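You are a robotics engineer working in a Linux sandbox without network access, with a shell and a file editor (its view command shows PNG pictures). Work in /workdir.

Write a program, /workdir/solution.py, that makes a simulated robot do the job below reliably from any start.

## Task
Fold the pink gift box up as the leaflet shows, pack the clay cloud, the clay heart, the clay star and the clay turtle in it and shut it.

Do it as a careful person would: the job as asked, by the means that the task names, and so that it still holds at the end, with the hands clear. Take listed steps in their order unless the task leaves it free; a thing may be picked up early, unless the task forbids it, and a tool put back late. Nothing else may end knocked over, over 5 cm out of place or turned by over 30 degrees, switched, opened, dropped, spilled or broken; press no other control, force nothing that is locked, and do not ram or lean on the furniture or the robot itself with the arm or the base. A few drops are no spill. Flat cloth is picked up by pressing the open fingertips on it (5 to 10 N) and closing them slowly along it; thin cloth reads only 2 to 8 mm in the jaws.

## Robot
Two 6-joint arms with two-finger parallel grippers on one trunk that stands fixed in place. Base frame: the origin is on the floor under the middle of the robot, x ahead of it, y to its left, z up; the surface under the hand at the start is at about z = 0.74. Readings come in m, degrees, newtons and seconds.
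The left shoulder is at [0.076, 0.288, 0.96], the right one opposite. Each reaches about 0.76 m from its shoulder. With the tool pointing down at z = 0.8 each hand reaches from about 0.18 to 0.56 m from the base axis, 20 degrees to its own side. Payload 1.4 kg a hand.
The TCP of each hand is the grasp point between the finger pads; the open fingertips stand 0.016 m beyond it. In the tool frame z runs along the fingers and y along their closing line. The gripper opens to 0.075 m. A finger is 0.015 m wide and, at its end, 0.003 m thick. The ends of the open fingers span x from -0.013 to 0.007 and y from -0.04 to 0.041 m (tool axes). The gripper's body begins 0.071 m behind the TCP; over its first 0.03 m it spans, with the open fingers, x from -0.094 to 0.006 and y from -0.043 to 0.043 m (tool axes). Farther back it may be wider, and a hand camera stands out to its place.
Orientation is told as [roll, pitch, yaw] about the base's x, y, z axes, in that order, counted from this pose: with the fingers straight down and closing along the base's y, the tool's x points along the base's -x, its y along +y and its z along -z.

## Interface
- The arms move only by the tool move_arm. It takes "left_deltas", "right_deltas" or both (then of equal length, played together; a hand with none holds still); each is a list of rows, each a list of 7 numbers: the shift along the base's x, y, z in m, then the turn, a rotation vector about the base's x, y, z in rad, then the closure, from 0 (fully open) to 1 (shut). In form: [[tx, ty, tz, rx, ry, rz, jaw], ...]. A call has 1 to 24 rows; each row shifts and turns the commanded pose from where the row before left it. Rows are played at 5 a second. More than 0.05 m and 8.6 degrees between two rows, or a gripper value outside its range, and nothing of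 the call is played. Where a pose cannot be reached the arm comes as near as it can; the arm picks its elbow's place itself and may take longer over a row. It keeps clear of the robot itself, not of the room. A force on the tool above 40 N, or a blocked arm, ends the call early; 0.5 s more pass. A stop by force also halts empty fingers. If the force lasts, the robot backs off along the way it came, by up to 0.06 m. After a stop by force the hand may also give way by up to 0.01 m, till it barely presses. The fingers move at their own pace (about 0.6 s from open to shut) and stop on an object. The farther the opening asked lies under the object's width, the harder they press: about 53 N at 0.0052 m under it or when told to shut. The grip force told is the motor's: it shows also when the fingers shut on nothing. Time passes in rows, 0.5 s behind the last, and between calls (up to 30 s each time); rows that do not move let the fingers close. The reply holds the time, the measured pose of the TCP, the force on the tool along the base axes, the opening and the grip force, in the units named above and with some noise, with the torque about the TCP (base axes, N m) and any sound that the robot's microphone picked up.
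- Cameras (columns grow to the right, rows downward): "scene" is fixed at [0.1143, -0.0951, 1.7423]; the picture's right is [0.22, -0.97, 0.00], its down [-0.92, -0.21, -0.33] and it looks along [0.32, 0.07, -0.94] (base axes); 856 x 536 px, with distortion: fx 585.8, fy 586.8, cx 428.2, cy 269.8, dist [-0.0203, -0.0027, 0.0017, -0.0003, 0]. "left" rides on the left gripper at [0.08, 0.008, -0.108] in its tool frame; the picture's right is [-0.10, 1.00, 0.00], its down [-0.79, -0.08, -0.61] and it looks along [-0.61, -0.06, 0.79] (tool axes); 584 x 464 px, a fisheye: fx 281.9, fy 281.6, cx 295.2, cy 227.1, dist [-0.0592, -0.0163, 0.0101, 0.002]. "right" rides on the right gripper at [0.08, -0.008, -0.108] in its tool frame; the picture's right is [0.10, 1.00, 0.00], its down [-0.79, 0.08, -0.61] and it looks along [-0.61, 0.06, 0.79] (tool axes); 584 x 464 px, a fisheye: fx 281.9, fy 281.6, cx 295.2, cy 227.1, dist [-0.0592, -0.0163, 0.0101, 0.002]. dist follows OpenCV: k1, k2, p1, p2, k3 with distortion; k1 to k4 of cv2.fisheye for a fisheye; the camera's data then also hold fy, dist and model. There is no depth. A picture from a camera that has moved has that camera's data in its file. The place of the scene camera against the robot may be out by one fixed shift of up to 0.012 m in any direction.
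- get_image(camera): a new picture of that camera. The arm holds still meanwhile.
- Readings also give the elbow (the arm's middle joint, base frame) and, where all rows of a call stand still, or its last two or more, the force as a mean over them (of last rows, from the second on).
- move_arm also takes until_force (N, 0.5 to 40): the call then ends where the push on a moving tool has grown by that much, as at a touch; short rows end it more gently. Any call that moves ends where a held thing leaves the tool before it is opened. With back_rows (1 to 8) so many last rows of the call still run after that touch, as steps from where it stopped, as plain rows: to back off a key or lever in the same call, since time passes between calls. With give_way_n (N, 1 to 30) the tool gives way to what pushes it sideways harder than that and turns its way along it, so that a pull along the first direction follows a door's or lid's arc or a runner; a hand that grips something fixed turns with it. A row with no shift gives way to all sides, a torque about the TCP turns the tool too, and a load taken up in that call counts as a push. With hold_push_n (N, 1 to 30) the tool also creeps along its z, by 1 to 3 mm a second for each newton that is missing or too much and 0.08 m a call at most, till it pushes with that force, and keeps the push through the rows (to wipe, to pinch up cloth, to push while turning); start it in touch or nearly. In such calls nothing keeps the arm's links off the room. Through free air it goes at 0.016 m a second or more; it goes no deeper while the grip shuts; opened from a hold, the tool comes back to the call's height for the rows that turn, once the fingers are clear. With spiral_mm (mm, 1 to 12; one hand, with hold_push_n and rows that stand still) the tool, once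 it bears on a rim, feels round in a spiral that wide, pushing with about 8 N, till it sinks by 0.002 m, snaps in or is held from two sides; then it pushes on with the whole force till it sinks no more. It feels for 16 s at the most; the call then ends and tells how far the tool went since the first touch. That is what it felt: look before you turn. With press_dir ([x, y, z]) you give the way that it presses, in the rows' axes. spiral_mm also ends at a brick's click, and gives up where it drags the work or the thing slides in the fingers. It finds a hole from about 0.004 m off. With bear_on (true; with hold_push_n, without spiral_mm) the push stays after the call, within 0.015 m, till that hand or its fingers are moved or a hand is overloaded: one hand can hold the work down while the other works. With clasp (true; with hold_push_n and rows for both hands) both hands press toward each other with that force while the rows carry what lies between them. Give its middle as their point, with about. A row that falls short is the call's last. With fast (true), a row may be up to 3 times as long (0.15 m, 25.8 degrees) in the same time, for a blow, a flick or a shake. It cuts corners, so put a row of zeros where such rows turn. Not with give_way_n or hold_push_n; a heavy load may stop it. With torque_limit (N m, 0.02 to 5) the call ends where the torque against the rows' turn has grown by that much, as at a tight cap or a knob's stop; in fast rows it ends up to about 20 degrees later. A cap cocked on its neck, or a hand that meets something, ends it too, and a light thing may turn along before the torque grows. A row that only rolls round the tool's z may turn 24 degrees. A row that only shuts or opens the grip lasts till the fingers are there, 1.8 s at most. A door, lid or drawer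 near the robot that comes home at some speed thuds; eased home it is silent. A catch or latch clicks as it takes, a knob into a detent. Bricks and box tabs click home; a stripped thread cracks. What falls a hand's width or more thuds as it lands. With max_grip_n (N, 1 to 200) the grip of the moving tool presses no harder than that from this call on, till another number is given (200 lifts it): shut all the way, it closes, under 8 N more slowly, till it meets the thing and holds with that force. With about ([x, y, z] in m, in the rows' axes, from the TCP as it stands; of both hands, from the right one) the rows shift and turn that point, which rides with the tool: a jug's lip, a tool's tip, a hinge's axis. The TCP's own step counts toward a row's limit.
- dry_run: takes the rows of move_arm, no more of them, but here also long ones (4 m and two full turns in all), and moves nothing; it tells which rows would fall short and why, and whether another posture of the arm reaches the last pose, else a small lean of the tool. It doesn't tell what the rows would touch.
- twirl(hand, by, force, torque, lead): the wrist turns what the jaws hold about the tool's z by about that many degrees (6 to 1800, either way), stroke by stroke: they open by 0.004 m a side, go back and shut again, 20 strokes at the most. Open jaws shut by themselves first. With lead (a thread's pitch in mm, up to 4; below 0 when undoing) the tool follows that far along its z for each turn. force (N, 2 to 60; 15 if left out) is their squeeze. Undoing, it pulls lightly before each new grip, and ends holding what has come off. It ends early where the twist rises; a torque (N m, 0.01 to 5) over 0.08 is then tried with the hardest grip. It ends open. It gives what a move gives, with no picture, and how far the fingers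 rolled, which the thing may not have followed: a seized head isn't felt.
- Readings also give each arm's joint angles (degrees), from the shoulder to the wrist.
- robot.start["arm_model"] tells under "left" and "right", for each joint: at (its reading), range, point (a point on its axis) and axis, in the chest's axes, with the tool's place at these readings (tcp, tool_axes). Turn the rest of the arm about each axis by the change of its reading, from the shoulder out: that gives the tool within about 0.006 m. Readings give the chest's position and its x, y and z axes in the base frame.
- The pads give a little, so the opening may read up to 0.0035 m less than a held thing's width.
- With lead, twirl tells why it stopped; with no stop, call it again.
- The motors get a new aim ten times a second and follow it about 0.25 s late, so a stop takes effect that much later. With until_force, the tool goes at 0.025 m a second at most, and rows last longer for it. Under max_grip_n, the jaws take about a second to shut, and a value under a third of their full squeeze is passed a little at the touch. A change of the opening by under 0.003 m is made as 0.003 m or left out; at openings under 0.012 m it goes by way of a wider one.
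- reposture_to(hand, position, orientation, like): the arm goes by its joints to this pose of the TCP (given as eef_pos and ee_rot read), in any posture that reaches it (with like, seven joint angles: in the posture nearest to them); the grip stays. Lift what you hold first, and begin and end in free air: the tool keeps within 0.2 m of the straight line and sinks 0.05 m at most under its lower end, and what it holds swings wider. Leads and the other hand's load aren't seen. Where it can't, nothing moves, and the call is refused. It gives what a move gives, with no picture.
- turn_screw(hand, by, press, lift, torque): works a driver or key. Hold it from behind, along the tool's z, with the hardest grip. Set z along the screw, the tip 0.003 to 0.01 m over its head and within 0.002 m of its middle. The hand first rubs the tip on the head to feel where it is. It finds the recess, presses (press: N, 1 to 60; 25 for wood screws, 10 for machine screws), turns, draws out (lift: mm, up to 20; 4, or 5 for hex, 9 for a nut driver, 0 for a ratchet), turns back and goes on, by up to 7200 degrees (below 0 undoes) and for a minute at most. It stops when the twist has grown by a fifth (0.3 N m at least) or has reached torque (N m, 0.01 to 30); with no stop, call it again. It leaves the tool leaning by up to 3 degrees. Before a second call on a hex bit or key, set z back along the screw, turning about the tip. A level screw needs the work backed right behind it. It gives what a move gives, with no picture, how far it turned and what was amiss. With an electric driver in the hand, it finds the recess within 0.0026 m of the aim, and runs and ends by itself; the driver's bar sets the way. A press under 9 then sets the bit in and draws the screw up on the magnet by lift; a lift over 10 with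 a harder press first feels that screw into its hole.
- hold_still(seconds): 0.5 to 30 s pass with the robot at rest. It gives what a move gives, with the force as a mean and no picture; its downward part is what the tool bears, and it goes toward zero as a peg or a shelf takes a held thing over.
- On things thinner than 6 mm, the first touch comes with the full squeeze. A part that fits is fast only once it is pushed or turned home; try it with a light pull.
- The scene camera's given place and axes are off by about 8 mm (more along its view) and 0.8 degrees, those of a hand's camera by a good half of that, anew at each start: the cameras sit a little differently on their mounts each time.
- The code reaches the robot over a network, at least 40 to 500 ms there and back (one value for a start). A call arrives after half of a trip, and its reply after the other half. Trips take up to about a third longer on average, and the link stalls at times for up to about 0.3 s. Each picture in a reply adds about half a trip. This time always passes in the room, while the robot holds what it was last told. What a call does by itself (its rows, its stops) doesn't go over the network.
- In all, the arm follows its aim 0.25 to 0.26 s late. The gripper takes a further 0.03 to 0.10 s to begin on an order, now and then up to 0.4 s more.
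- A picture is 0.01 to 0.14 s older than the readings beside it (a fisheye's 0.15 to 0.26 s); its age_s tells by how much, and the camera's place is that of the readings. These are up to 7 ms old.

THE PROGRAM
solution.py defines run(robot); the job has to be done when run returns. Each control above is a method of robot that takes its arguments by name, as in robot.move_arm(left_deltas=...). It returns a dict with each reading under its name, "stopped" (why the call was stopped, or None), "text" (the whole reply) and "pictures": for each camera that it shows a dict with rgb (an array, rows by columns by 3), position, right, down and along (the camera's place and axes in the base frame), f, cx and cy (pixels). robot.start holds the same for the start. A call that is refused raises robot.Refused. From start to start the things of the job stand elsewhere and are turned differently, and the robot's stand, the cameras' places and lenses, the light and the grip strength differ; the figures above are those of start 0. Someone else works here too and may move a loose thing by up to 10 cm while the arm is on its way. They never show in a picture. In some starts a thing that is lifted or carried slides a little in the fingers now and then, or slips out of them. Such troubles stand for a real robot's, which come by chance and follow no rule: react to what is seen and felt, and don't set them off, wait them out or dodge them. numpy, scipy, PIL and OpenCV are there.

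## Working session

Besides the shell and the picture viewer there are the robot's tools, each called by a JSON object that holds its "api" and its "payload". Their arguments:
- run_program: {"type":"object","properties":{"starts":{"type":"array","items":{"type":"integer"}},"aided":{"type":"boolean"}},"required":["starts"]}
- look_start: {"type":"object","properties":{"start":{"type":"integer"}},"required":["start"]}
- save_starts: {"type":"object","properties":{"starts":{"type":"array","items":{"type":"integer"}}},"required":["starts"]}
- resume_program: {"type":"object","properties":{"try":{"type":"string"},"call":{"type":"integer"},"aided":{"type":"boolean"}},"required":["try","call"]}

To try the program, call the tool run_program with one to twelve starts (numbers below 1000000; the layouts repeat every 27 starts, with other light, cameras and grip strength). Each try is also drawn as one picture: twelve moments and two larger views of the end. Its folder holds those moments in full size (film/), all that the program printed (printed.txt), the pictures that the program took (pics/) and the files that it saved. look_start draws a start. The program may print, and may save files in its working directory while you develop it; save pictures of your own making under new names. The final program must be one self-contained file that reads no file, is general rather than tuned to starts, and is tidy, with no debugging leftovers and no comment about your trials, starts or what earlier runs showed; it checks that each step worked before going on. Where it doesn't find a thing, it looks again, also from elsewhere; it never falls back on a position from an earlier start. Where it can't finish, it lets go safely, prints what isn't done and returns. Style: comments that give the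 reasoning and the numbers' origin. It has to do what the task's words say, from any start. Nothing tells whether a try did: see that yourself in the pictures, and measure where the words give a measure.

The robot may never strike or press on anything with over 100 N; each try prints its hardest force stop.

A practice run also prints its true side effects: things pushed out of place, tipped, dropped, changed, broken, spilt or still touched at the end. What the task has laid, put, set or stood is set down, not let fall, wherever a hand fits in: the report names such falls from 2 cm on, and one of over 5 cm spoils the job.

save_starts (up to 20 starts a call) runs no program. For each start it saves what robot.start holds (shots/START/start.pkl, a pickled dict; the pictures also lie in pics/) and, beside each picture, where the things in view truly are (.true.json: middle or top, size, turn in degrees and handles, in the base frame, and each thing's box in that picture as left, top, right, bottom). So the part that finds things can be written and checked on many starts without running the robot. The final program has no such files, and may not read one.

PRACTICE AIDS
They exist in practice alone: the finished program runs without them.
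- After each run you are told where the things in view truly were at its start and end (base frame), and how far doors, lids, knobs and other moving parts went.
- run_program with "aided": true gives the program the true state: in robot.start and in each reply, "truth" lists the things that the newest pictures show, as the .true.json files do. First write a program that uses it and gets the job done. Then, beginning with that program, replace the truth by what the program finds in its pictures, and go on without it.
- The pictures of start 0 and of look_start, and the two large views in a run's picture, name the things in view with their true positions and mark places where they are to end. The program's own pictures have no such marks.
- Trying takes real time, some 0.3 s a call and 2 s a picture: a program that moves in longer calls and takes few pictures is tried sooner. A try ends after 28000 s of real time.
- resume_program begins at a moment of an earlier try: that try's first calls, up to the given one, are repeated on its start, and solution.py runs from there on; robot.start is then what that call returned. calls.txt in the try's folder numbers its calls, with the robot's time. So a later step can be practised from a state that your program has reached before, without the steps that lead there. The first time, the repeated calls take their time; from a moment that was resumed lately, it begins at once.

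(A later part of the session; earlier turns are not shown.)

View /workdir/pics/s.jpg

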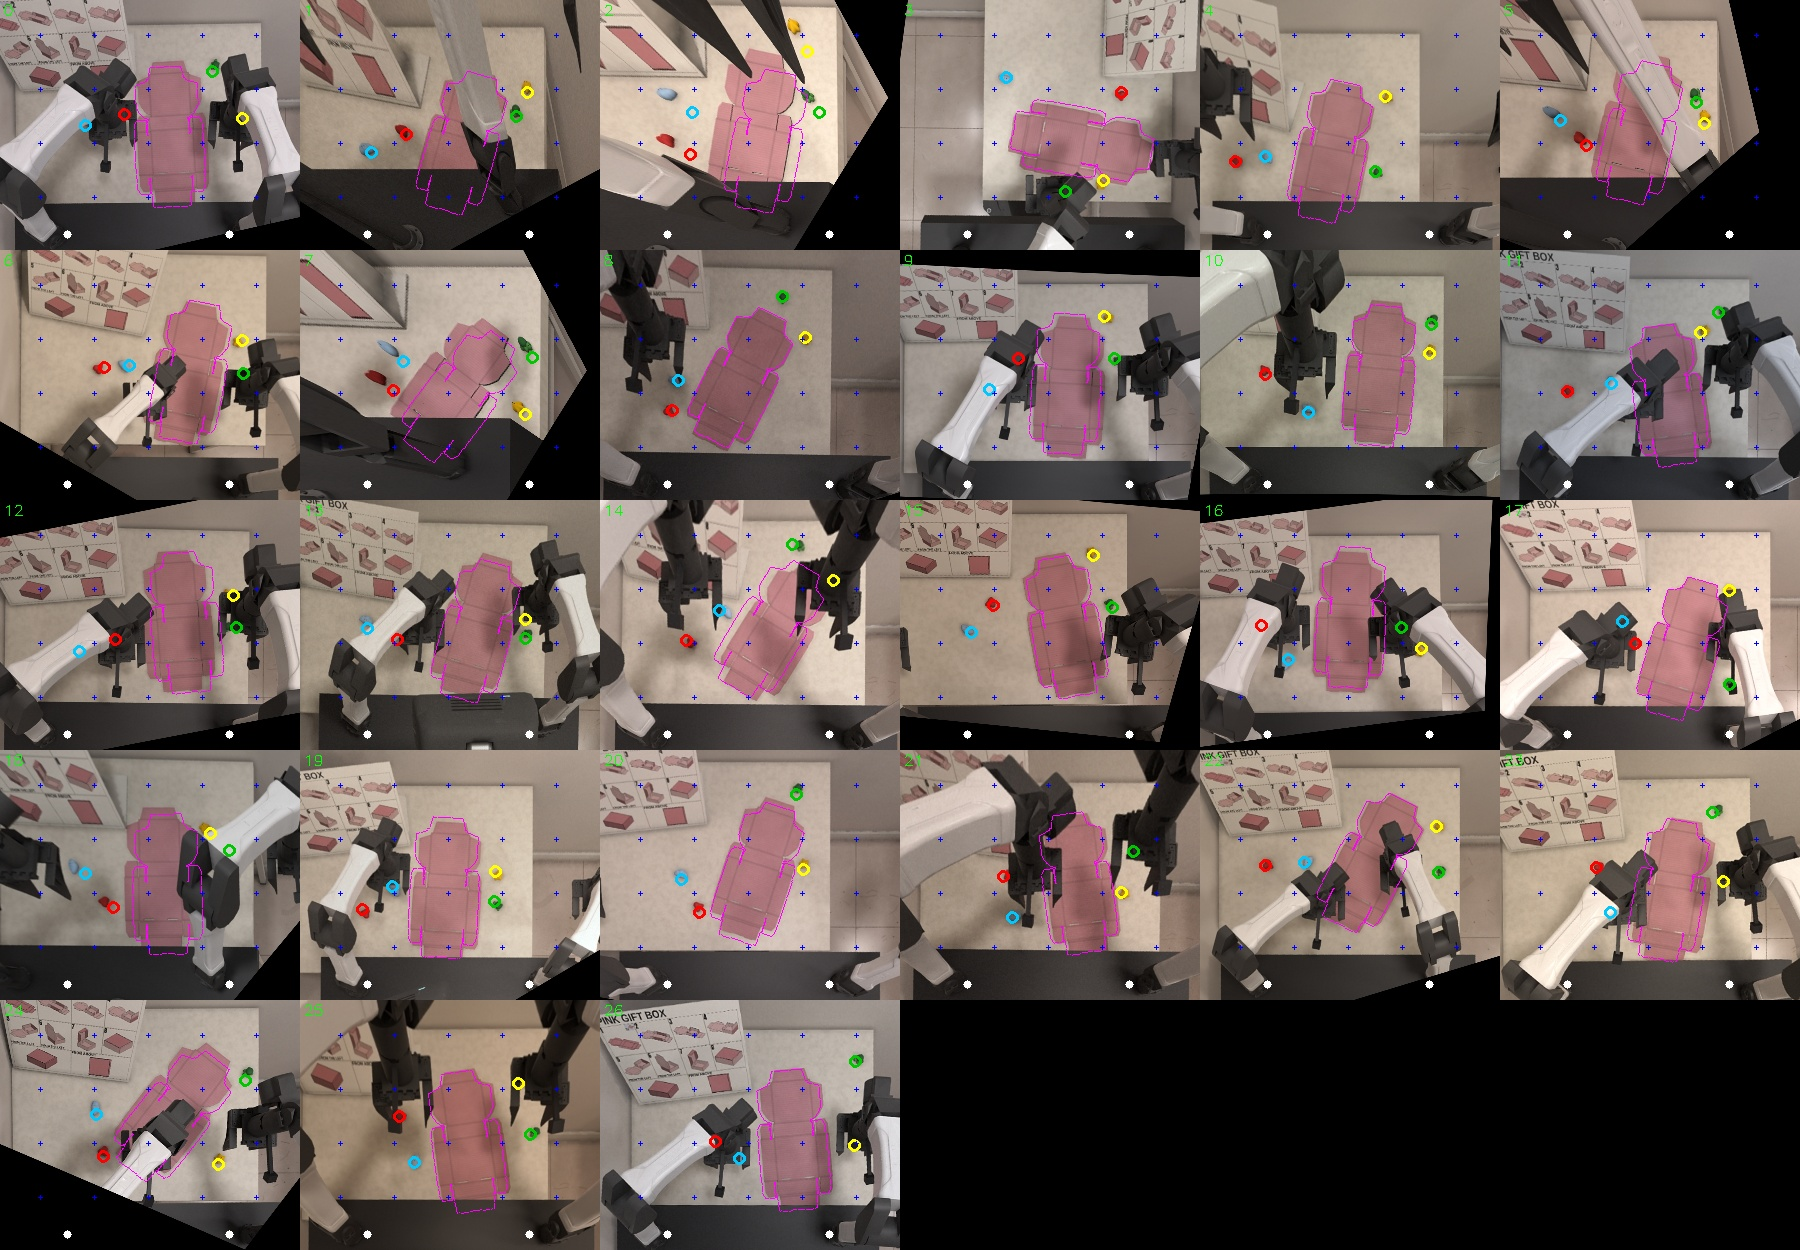

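```bash
cd /workdir; wc -l src/*.py dev/*.py
```

```text
   157 src/a_base.py
   105 src/b_card.py
   265 src/c_arm.py
    40 dev/calib.py
    33 dev/calib2.py
    35 dev/dry.py
     9 dev/e1.py
    10 dev/e10.py
    28 dev/e11.py
    29 dev/e12.py
    23 dev/e13.py
    20 dev/e2.py
    31 dev/e3.py
    11 dev/e4.py
    15 dev/e5.py
     9 dev/e6.py
    13 dev/e7.py
    33 dev/e8.py
    20 dev/e9.py
     6 dev/lib.py
   133 dev/old_a_base.py
    33 dev/rect.py
     9 dev/sheet.py
    13 dev/stiff.py
    24 dev/t1.py
    13 dev/t10.py
    34 dev/t11.py
    24 dev/t12.py
    37 dev/t13.py
    19 dev/t14.py
    33 dev/t15.py
    26 dev/t2.py
    15 dev/t3.py
    15 dev/t4.py
    15 dev/t5.py
     6 dev/t6.py
     9 dev/t7.py
    23 dev/t8.py
    27 dev/t9.py
   120 dev/x_lab.py
   144 dev/x_ops.py
   123 dev/x_simple.py
  1787 total
```

```bash
cd /workdir; cat src/a_base.py src/b_card.py
```

```text
import time
import cv2
import numpy as np
from scipy.spatial.distance import cdist
from scipy.spatial.transform import Rotation

UP = np.array([0.0, 0.0, 1.0])
TOOL_DOWN = np.diag([-1.0, 1.0, -1.0])  # the tool's axes at roll = pitch = yaw = 0


def turn(rotvec):
    return cv2.Rodrigues(np.asarray(rotvec, float))[0]


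def rotvec(matrix):
    return Rotation.from_matrix(matrix).as_rotvec()


def about(axis, degrees):
    return turn(np.eye(3)["xyz".index(axis)] * np.radians(degrees))


def pose(rotation=None, position=(0, 0, 0)):
    out = np.eye(4)
    if rotation is not None:
        out[:3, :3] = rotation
    out[:3, 3] = position
    return out


def inverse(frame):
    return pose(frame[:3, :3].T, -frame[:3, :3].T @ frame[:3, 3])


def apply(frame, points):
    return np.asarray(points, float) @ frame[:3, :3].T + frame[:3, 3]


def hinge(point, axis, radians):
    rotation = turn(np.asarray(axis, float) * radians)
    return pose(rotation, point - rotation @ point)


def between(a, b, share):
    return pose(turn(share * rotvec(b[:3, :3] @ a[:3, :3].T)) @ a[:3, :3],
                a[:3, 3] + share * (b[:3, 3] - a[:3, 3]))


def gap(a, b):
    """Shift and turn, in the common axes, that lead from pose a to pose b."""
    return np.concatenate([b[:3, 3] - a[:3, 3], rotvec(b[:3, :3] @ a[:3, :3].T)])


def unit(vector):
    vector = np.asarray(vector, float)
    return vector / np.linalg.norm(vector, axis=-1, keepdims=True)


class Chain:
    """One arm: a yaw joint, three pitch joints in one upright plane, a wrist yaw and a roll."""
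    REAL = [0, 1, 3, 4, 5, 6]  # the third of the seven readings belongs to no joint

    def __init__(self, model, chest):
        at = np.radians(model["at"])[self.REAL]
        points = np.array(model["point"])[self.REAL] + chest
        self.low, self.high = np.radians(model["range"])[self.REAL].T
        self.foot = points[0] * [1, 1, 0]
        # The axes of the last two joints meet in the wrist's centre.
        axes = unit(np.array(model["axis"])[self.REAL])
        wrist = points[4] + axes[4] * ((points[5] - points[4]) @ axes[4])
        self.wrist = np.array(model["tool_axes"]) @ (wrist - chest - model["tcp"])
        # Places in the arm's plane are complex numbers: outward + i * upward.
        flat = [(p - self.foot) @ (np.cross(axes[1], UP) + 1j * UP) for p in (*points[1:4], wrist)]
        self.shoulder = flat[0]
        self.links = np.diff(flat) * np.exp(1j * np.cumsum(at[1:4]))

    def forward(self, joints):
        """The tool's pose; shoulder, elbow, wrist joint and wrist centre; the joints' axes."""
        out = np.array([np.cos(joints[0]), np.sin(joints[0]), 0])
        across = np.array([-out[1], out[0], 0])
        pitches = np.exp(-1j * np.cumsum(joints[1:4]))
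        flat = self.shoulder + np.append(0, np.cumsum(self.links * pitches))
        points = self.foot + np.outer(flat.real, out) + np.outer(flat.imag, UP)
        fifth = pitches[2].real * out + pitches[2].imag * UP
        straight = pitches[2].real * UP - pitches[2].imag * out
        z = straight * np.sin(joints[4]) + across * np.cos(joints[4])
        side = straight * np.cos(joints[4]) - across * np.sin(joints[4])
        cos, sin = np.cos(joints[5]), np.sin(joints[5])
        rotation = np.array([cos * fifth - sin * side, -sin * fifth - cos * side, z]).T
        tool = pose(rotation, points[3] - rotation @ self.wrist)
        return tool, points, np.array([UP, across, across, across, fifth, z])

    def solve(self, tool):
        """The joints for a pose, and how many degrees they have to spare (below 0: out of reach)."""
        x, z = tool[:3, 0], tool[:3, 2]
        wrist = apply(tool, self.wrist) - self.foot
        yaw = np.arctan2(wrist[1], wrist[0])
        out = np.array([np.cos(yaw), np.sin(yaw), 0])
        across = np.array([-out[1], out[0], 0])
        pitch = np.pi - np.arctan2(z @ out, -z[2])
        fifth = np.cos(pitch) * out - np.sin(pitch) * UP
        span = wrist @ out + 1j * wrist[2] - self.links[2] * np.exp(-1j * pitch) - self.shoulder
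        upper, lower = np.abs(self.links[:2])
        cosine = (abs(span) ** 2 - upper ** 2 - lower ** 2) / (2 * upper * lower)
        bend = np.arccos(np.clip(cosine, -1, 1))
        rise = np.angle(span) + np.angle(upper + lower * np.exp(1j * bend))
        second = np.angle(self.links[0]) - rise
        third = np.angle(self.links[1]) - (rise - bend) - second
        joints = np.array([yaw, second, third, pitch - second - third, np.arccos(np.clip(z @ across, -1, 1)),
                           np.arctan2(np.cross(fifth, x) @ z, fifth @ x)])
        spare = min((joints - self.low).min(), (self.high - joints).min(), 2 * (0.97 - cosine))
        return joints, np.degrees(spare)

    def torques(self, joints, point, force):
        """What the motors must give for a force at a point of the tool."""
        _, points, axes = self.forward(joints)
        pivots = np.array([self.foot, *points, points[3]])
        return (np.cross(point - pivots, force) * axes).sum(1)


class View:
    """One picture with its lens; frame is the camera's pose as told."""

    def __init__(self, picture):
        self.rgb = picture["rgb"]
        axes = np.array([picture["right"], picture["down"], picture["along"]], float).T
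        self.frame = pose(Rotation.from_matrix(axes).as_matrix(), picture["position"])
        self.focal = np.array([picture["f"], picture.get("fy", picture["f"])])
        self.centre = np.array([picture["cx"], picture["cy"]])
        self.fisheye = picture.get("model") == "fisheye"
        self.dist = np.append(picture.get("dist", []), np.zeros(5))[:5]

    def project(self, points):
        """Pixels of points given in the camera's axes."""
        k = self.dist
        xy, z = points[..., :2], points[..., 2]
        if self.fisheye:
            r = np.maximum(np.hypot(xy[..., 0], xy[..., 1]), 1e-9)
            t = np.minimum(np.arctan2(r, z), 1.5)
            s = t * t
            flat = xy * (t * (1 + s * (k[0] + s * (k[1] + s * (k[2] + s * k[3])))) / r)[..., None]
        else:
            a, b = np.moveaxis(np.clip(xy / np.maximum(z, 1e-3)[..., None], -1.8, 1.8), -1, 0)
            s = a * a + b * b
            radial = 1 + s * (k[0] + s * (k[1] + s * k[4]))
            flat = np.stack([a * radial + 2 * k[2] * a * b + k[3] * (s + 2 * a * a),
                             b * radial + k[2] * (s + 2 * b * b) + 2 * k[3] * a * b], -1)
        return flat * self.focal + self.centre

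    def rays(self, pixels):
        """Unit rays, in the camera's axes, through these pixels."""
        flat = ((np.asarray(pixels, float) - self.centre) / self.focal).reshape(-1, 1, 2)
        if self.fisheye:
            flat = cv2.fisheye.undistortPoints(flat, np.eye(3), self.dist[:4])
        else:
            flat = cv2.undistortPoints(flat, np.eye(3), self.dist)
        return unit(np.column_stack([flat[:, 0], np.ones(len(flat))]))


# ---------------------------------------------------------------------------
# The card. Its own axes: origin on the table under the middle of the box's
# floor, x toward the lid, y to the left, z up. The cut is given in mm, as
# measured on rectified pictures of the flat blank.
# ---------------------------------------------------------------------------
TABLE = 0.74
CARD = 0.0028  # thickness


def mirrored(half):
    return half + [(x, -y) for x, y in half[::-1]]


def cut():
    """Each panel: parent, a point of its crease, the way it lies from there, outline."""
    panels = {
        "floor": (None, (0, 0), (1, 0), mirrored([(81.5, 76.5), (-81.5, 76.5)])),
        "front": ("floor", (-81.5, 0), (-1, 0), mirrored([(-81.5, 77.7), (-132.5, 77.7)])),
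        "rim": ("front", (-132.5, 0), (-1, 0), mirrored([(-132.5, 73.5), (-139.5, 73.5)])),
        "inner": ("rim", (-139.5, 0), (-1, 0), mirrored(
            [(-139.5, 73.5), (-187.8, 70.5), (-187.8, 59), (-190.6, 57.5), (-190.6, 25.5), (-187.8, 24)])),
        "back": ("floor", (81.5, 0), (1, 0), mirrored([(132.5, 77.7), (81.5, 77.7)])),
        "lid": ("back", (132.5, 0), (1, 0), mirrored([(286, 73), (132.5, 73)])),
        "flap": ("lid", (286, 0), (1, 0), mirrored([(329.5, 56), (286, 67)])),
    }
    for name, s in (("left", 1), ("right", -1)):
        def side(outline):
            return [(x, s * y) for x, y in outline][::s]
        panels[name + " side"] = ("floor", (0, s * 76.5), (0, s), side(
            [(79, 76.5), (79, 127.8), (-79, 127.8), (-79, 76.5)]))
        panels[name + " front ear"] = (name + " side", (-78, 0), (-1, 0), side(
            [(-79, 79), (-79, 126), (-118, 126), (-137.5, 116), (-137.5, 79)]))
        panels[name + " back ear"] = (name + " side", (78, 0), (1, 0), side(
            [(136.5, 80), (136.5, 116), (117, 126), (79, 126), (79, 80)]))
        panels[name + " wing"] = ("lid", (0, s * 71.8), (0, s), side(
            [(278.8, 73), (263.7, 115.2), (187, 115), (172, 109), (158, 100), (145, 88), (139, 73)]))
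    return panels


class Panel:
    def __init__(self, name, parent, crease, outward, outline):
        self.name, self.parent = name, parent
        self.crease = np.array([crease[0] / 1000, crease[1] / 1000, CARD / 2])
        self.outward = np.array([*outward, 0.0])
        self.axis = np.cross(self.outward, UP)  # a positive angle folds the panel up
        self.outline = np.array(outline) / 1000  # anticlockwise

    def holds(self, points):
        """Which of these points of the flat blank lie on this panel."""
        x, y = points[..., 0, None], points[..., 1, None]
        (ax, ay), (bx, by) = self.outline.T, np.roll(self.outline, -1, 0).T
        crossed = ((ay > y) != (by > y)) & (x < ax + (y - ay) * (bx - ax) / (by - ay + 1e-12))
        return crossed.sum(-1) % 2 == 1


PANELS = {name: Panel(name, *data) for name, data in cut().items()}
NAMES = list(PANELS)
FOLDS = NAMES[1:]


def carried_by(name):
    return [name] + carried_by(PANELS[name].parent) if PANELS[name].parent else []


def panel_frames(box, angles):
    """For each panel, the map from the flat blank to where the panel now is."""
    frames = {"floor": box}
    for name in FOLDS:
        panel = PANELS[name]
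        frames[name] = frames[panel.parent] @ hinge(panel.crease, panel.axis, np.radians(angles[name]))
    return frames


def cut_edges(spacing=0.004):
    """Points along all cut edges (not creases): panel number, place, outward normal."""
    found = []
    for number, panel in enumerate(PANELS.values()):
        for a, b in zip(panel.outline, np.roll(panel.outline, -1, 0)):
            count = int(np.linalg.norm(b - a) / spacing)
            normal = unit([b[1] - a[1], a[0] - b[0]])
            for share in (np.arange(count) + 0.5) / max(count, 1):
                point = a + share * (b - a)
                if not any(other.holds(point + 0.0008 * normal) for other in PANELS.values()):
                    found.append([number, *point, *normal])
    found = np.array(found)
    return found[:, 0].astype(int), found[:, 1:3], found[:, 3:]


EDGE_PANEL, EDGE_POINT, EDGE_NORMAL = cut_edges()


class Card:
    """What is known of the card: the floor's pose and every crease's angle in degrees."""

    def __init__(self, frame, angles=None):
        self.frame = frame
        self.angles = dict.fromkeys(FOLDS, 0.0) | (angles or {})

    def frames(self):
        return panel_frames(self.frame, self.angles)

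    def with_angles(self, angles):
        return Card(self.frame, self.angles | angles)
```

```bash
cd /workdir; cat src/c_arm.py
```

```text
# ---------------------------------------------------------------------------
# The arms
# ---------------------------------------------------------------------------
OPEN = 0.075
TIP = np.array([0.0, 0.0, 0.016])  # between the fingers' ends, in tool axes
GAINS = np.array([80, 80, 80, 10, 10, 10.0])  # N m per rad by which a joint yields
LAG = np.radians([0.3, 0.55, 0.55, 0.4, 0.42, 0.38])  # how far friction keeps a joint behind


class Trouble(Exception):
    """A step cannot go on as planned."""


def hand_balls(opening):
    """The gripper as balls (x, y, z, radius) in tool axes."""
    balls = []
    for depth in (0.001, 0.012, 0.026, 0.042, 0.06, 0.076):
        # A finger is a pyramid: its back slants by 45 degrees, its outer face by 16.
        radius = 0.0015 + 0.145 * depth
        for x in np.linspace(0.006 - radius, radius - 0.009 - depth, 2 + int(depth / 0.018)):
            balls += [(x, s * (opening / 2 + radius), TIP[2] - depth, radius) for s in (1, -1)]
    balls += [(x, y, -0.086, 0.016) for x in (-0.08, -0.056, -0.032, -0.008) for y in (-0.028, 0, 0.028)]
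    balls += [(-0.044, 0, z, 0.034) for z in (-0.115, -0.14, -0.166)]  # the motor
    balls += [(x, 0, -0.115, 0.01) for x in (0, 0.02, 0.04, 0.06)] + [(0.085, 0, -0.112, 0.022)]  # the camera
    return np.array(balls)


class Aim:
    """A pose of the tool, the force that a point of it is to put on the world there, and the jaws' opening."""

    def __init__(self, tool, force=(0, 0, 0), point=TIP, opening=None):
        self.tool, self.force, self.point = tool, np.array(force, float), np.array(point, float)
        self.opening = opening

    def toward(self, other, share):
        opening = None if other.opening is None else self.opening + share * (other.opening - self.opening)
        return Aim(between(self.tool, other.tool, share), self.force + share * (other.force - self.force),
                   other.point, opening)


class Arm:
    def __init__(self, name, start):
        self.name = name
        self.side = 1 if name == "left" else -1
        self.chain = Chain(start["arm_model"][name], np.array(start["chest position"]))
        self.offsets = np.zeros(6)  # true joints minus read joints
        self.trim = np.zeros(6)  # what the command needs besides, as learnt from the readings
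        self.note(start)
        self.mount = inverse(self.reading) @ View(start["pictures"][name]).frame
        self.wanted_opening = OPEN
        self.restart()

    def note(self, reply):
        angles = Rotation.from_euler("xyz", reply[self.name + "_ee_rot"], degrees=True)
        self.reading = pose(angles.as_matrix() @ TOOL_DOWN, reply[self.name + "_eef_pos"])
        self.joints = self.chain.solve(self.reading)[0]
        self.opening = reply[self.name + "_opening"]

    def restart(self):
        """After a stop the robot counts the next rows from where the tool stands."""
        self.command = self.reading
        self.goal = self.loaded = self.joints
        self.way = np.zeros(6)
        self.force, self.point = np.zeros(3), TIP

    @property
    def tool(self):
        return self.chain.forward(self.joints + self.offsets)[0]

    @property
    def aim(self):
        return Aim(self.chain.forward(self.goal + self.offsets)[0], self.force, self.point, self.wanted_opening)

    def solve(self, tool):
        """True joints for a pose, and the degrees to spare; the robot limits the joints as it reads them."""
        joints, spare = self.chain.solve(tool)
        read = joints - self.offsets
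        return joints, min(spare, np.degrees(np.minimum(read - self.chain.low, self.chain.high - read).min()))

    def spare(self, tool):
        return self.solve(tool)[1]

    def command_for(self, aim):
        """The pose to ask for: beyond the aim by what the soft joints yield and their friction takes."""
        joints = self.chain.solve(aim.tool)[0]
        self.goal, self.force, self.point = joints - self.offsets, aim.force, aim.point
        if aim.opening is not None:
            self.wanted_opening = aim.opening
        loaded = self.goal + self.chain.torques(joints, apply(aim.tool, aim.point), aim.force) / GAINS
        self.way = np.clip(self.way + (loaded - self.loaded) / np.radians(0.25), -1, 1)
        self.loaded = loaded
        return self.chain.forward(loaded + self.trim + LAG * self.way)[0]

    def balls(self, joints, hand):
        """The whole arm as balls, at these true joints."""
        tool, (shoulder, elbow, wrist, centre), _ = self.chain.forward(joints)
        links = np.vstack([np.linspace(shoulder, elbow, 5)[2:], np.linspace(elbow, wrist, 6)[1:],
                           (wrist + centre) / 2])
        return np.vstack([np.column_stack([apply(tool, hand[:, :3]), hand[:, 3]]),
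                          np.column_stack([links, np.full(len(links), 0.042)])])


class Room:
    """What one arm has to keep clear of. Distances are to the surfaces, in m."""
    STAND = (0.18, 0.93)  # the plate that the arms stand on ends at this x and lies under this z

    def __init__(self, arm, other, card=None, things=(), opening=None, ignore=()):
        self.arm = arm
        self.hand = hand_balls(arm.wanted_opening if opening is None else opening)
        self.other = other.balls(other.goal + other.offsets, hand_balls(other.wanted_opening))
        self.things = np.array([(*place, 0.025) for place in things]).reshape(-1, 4)
        names = [name for name in NAMES if name not in ignore] if card else []
        frames = card.frames() if card else {}
        self.into = np.array([inverse(frames[name]) for name in names]).reshape(-1, 4, 4)
        self.low = np.array([(*PANELS[name].outline.min(0), 0) for name in names]).reshape(-1, 1, 3)
        self.high = np.array([(*PANELS[name].outline.max(0), CARD) for name in names]).reshape(-1, 1, 3)

    def distances(self, joints):
        balls = self.arm.balls(joints, self.hand)
        places, radii = balls[:, :3], balls[:, 3]

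        def to_balls(others):
            return (cdist(places, others[:, :3]) - radii[:, None] - others[:, 3]).min(initial=1)

        local = places @ self.into[:, :3, :3].transpose(0, 2, 1) + self.into[:, None, :3, 3]
        outside = np.linalg.norm(local - np.clip(local, self.low, self.high), axis=-1)
        low = places[:, 2] - radii < 1.0  # the upper arm rises from the stand and is no matter
        over_stand = np.maximum(places[:, 0] - self.STAND[0], places[:, 2] - self.STAND[1]) - radii
        return {"table": (places[:, 2] - radii).min() - TABLE, "card": (outside - radii).min(initial=1),
                "things": to_balls(self.things), "stand": over_stand[low].min(initial=1),
                "arm": to_balls(self.other) - 0.01}

    def clearance(self, joints):
        return min(self.distances(joints).values())

    def route(self, start, end, margin=0.02):
        """Joint waypoints from start to end; near its ends a route may be as tight as they are."""
        chain = self.arm.chain
        ends = [(joints, self.clearance(joints)) for joints in (start, end)]
        levers = np.array([0.45, 0.45, 0.4, 0.25, 0.2, 0.12])  # m of the hand's way for each rad

        def length(a, b):
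            return np.linalg.norm((a - b) * levers)

        def free(a, b):
            count = int(length(a, b) / 0.012) + 1
            for share in sorted(np.arange(1, count + 1) / count, key=lambda share: abs(share - 0.5)):
                joints = a + share * (b - a)
                need = min(margin, *(tight - 0.002 + 0.15 * length(joints, q) for q, tight in ends))
                if self.clearance(joints) < need:
                    return False
            return True

        def exits(joints):
            """The pose itself, and places straight back from it or above it that can be had freely."""
            tool = chain.forward(joints)[0]
            found = [[joints]]
            for way in (UP, -tool[:3, 2]):
                path = [joints]
                for distance in (0.02, 0.05, 0.09, 0.14):
                    farther, spare = self.arm.solve(pose(None, way * distance) @ tool)
                    if spare < 3 or not free(path[-1], farther):
                        break
                    path = path + [farther]
                    found.append(path)
            return found

        def total(path):
            return sum(length(a, b) for a, b in zip(path, path[1:]))

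        outs, ins = exits(start), [path[::-1] for path in exits(end)]
        for out, back in sorted(((a, b) for a in outs for b in ins), key=lambda pair: total(pair[0] + pair[1])):
            if free(out[-1], back[0]):
                return out[1:] + back
        chance = np.random.default_rng(0)
        for attempt in range(600):
            out, back = outs[chance.integers(len(outs))], ins[chance.integers(len(ins))]
            via = (out[-1] + back[0]) / 2 + chance.normal(size=6) * (0.03 + attempt / 6000) / levers
            if self.arm.spare(chain.forward(via)[0]) > 5 and (via > chain.low).all() and (via < chain.high).all() \
                    and self.clearance(via) > margin and free(out[-1], via) and free(via, back[0]):
                return out[1:] + [via] + back
        raise Trouble(f"no free way for the {self.arm.name} arm")


class Rig:
    """Both arms, moved by aims in the true base frame."""

    def __init__(self, robot):
        self.robot = robot
        self.left, self.right = self.arms = Arm("left", robot.start), Arm("right", robot.start)

    def other(self, arm):
        return self.right if arm is self.left else self.left

    def move(self, paths, step=0.012, rest=0, **options):
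        """Takes each arm through its aims, in step with the other; step is the way per row in m."""
        paths = {arm: aims if isinstance(aims, list) else [aims] for arm, aims in paths.items()}
        for arm, aims in paths.items():
            if any(arm.spare(aim.tool) < 0 for aim in aims):
                raise Trouble(f"the {arm.name} hand cannot reach that far")
        rows = {arm: [] for arm in paths}
        for number in range(max(map(len, paths.values()))):
            legs = {arm: (arm.aim, aims[min(number, len(aims) - 1)]) for arm, aims in paths.items()}
            count = 1 + int(max(max(np.linalg.norm(gap(a.tool, b.tool) * [1, 1, 1, 0.15, 0.15, 0.15]) / step,
                                    np.linalg.norm(b.force - a.force) / 8) for a, b in legs.values()))
            for share in np.arange(1, count + 1) / count:
                self.add_rows(rows, {arm: arm.command_for(a.toward(b, share)) for arm, (a, b) in legs.items()})
        for _ in range(rest):
            self.add_rows(rows, {arm: arm.command for arm in paths})
        self.play(rows, options)

    @staticmethod
    def add_rows(rows, commands):
        deltas = {arm: gap(arm.command, command) for arm, command in commands.items()}
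        # A row may be 0.05 m and 0.15 rad long.
        count = 1 + int(max(max(np.linalg.norm(d[:3]) / 0.049, np.linalg.norm(d[3:]) / 0.148) for d in deltas.values()))
        for arm, delta in deltas.items():
            rows[arm] += [[*map(float, delta / count), float(1 - arm.wanted_opening / OPEN)]] * count
            arm.command = commands[arm]

    def play(self, rows, options):
        total = len(next(iter(rows.values())))
        size = -(-total // -(-total // 24))
        for first in range(0, total, size):
            try:
                reply = self.robot.move_arm(
                    **{arm.name + "_deltas": rows[arm][first:first + size] for arm in rows}, **options)
                why = reply["stopped"] or next((key for key in reply if "out of reach" in key), None)
            except self.robot.Refused as refusal:
                reply, why = self.robot.hold_still(seconds=0.5), str(refusal)
            for arm in self.arms:
                arm.note(reply)
            if why:
                for arm in rows:
                    arm.restart()
                raise Trouble(why)

    def settle(self, *arms, within=0.001):
        """In free air: brings the fingertips nearer to their aim than friction left them."""
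        for _ in range(3):
            off = [arm for arm in arms if np.linalg.norm(apply(arm.tool, TIP) - apply(arm.aim.tool, TIP)) > within]
            if not off:
                return
            for arm in off:
                miss = np.clip(arm.goal - arm.joints, -0.02, 0.02)
                arm.way = np.where(np.abs(miss) > np.radians(0.15), np.sign(miss), arm.way)
                arm.trim = np.clip(arm.trim + miss, -0.03, 0.03)
            self.move({arm: arm.aim for arm in off}, rest=1)

    def jaws(self, arm, opening, **options):
        arm.wanted_opening = opening
        self.move({arm: arm.aim}, rest=3, **options)

    def travel(self, arm, tool, room):
        """Through free air, by the joints, to a pose."""
        end, spare = arm.solve(tool)
        if spare < 0:
            raise Trouble(f"the {arm.name} hand cannot reach that far")
        path = [arm.goal + arm.offsets]
        for joints in room.route(path[0], end):
            count = 1 + int(np.abs((joints - path[-1]) / [0.08, 0.08, 0.09, 0.11, 0.11, 0.13]).max())
            path += list(np.linspace(path[-1], joints, count + 1)[1:])
        self.move({arm: [Aim(arm.chain.forward(joints)[0]) for joints in path[1:]]}, step=0.045, rest=1)
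```

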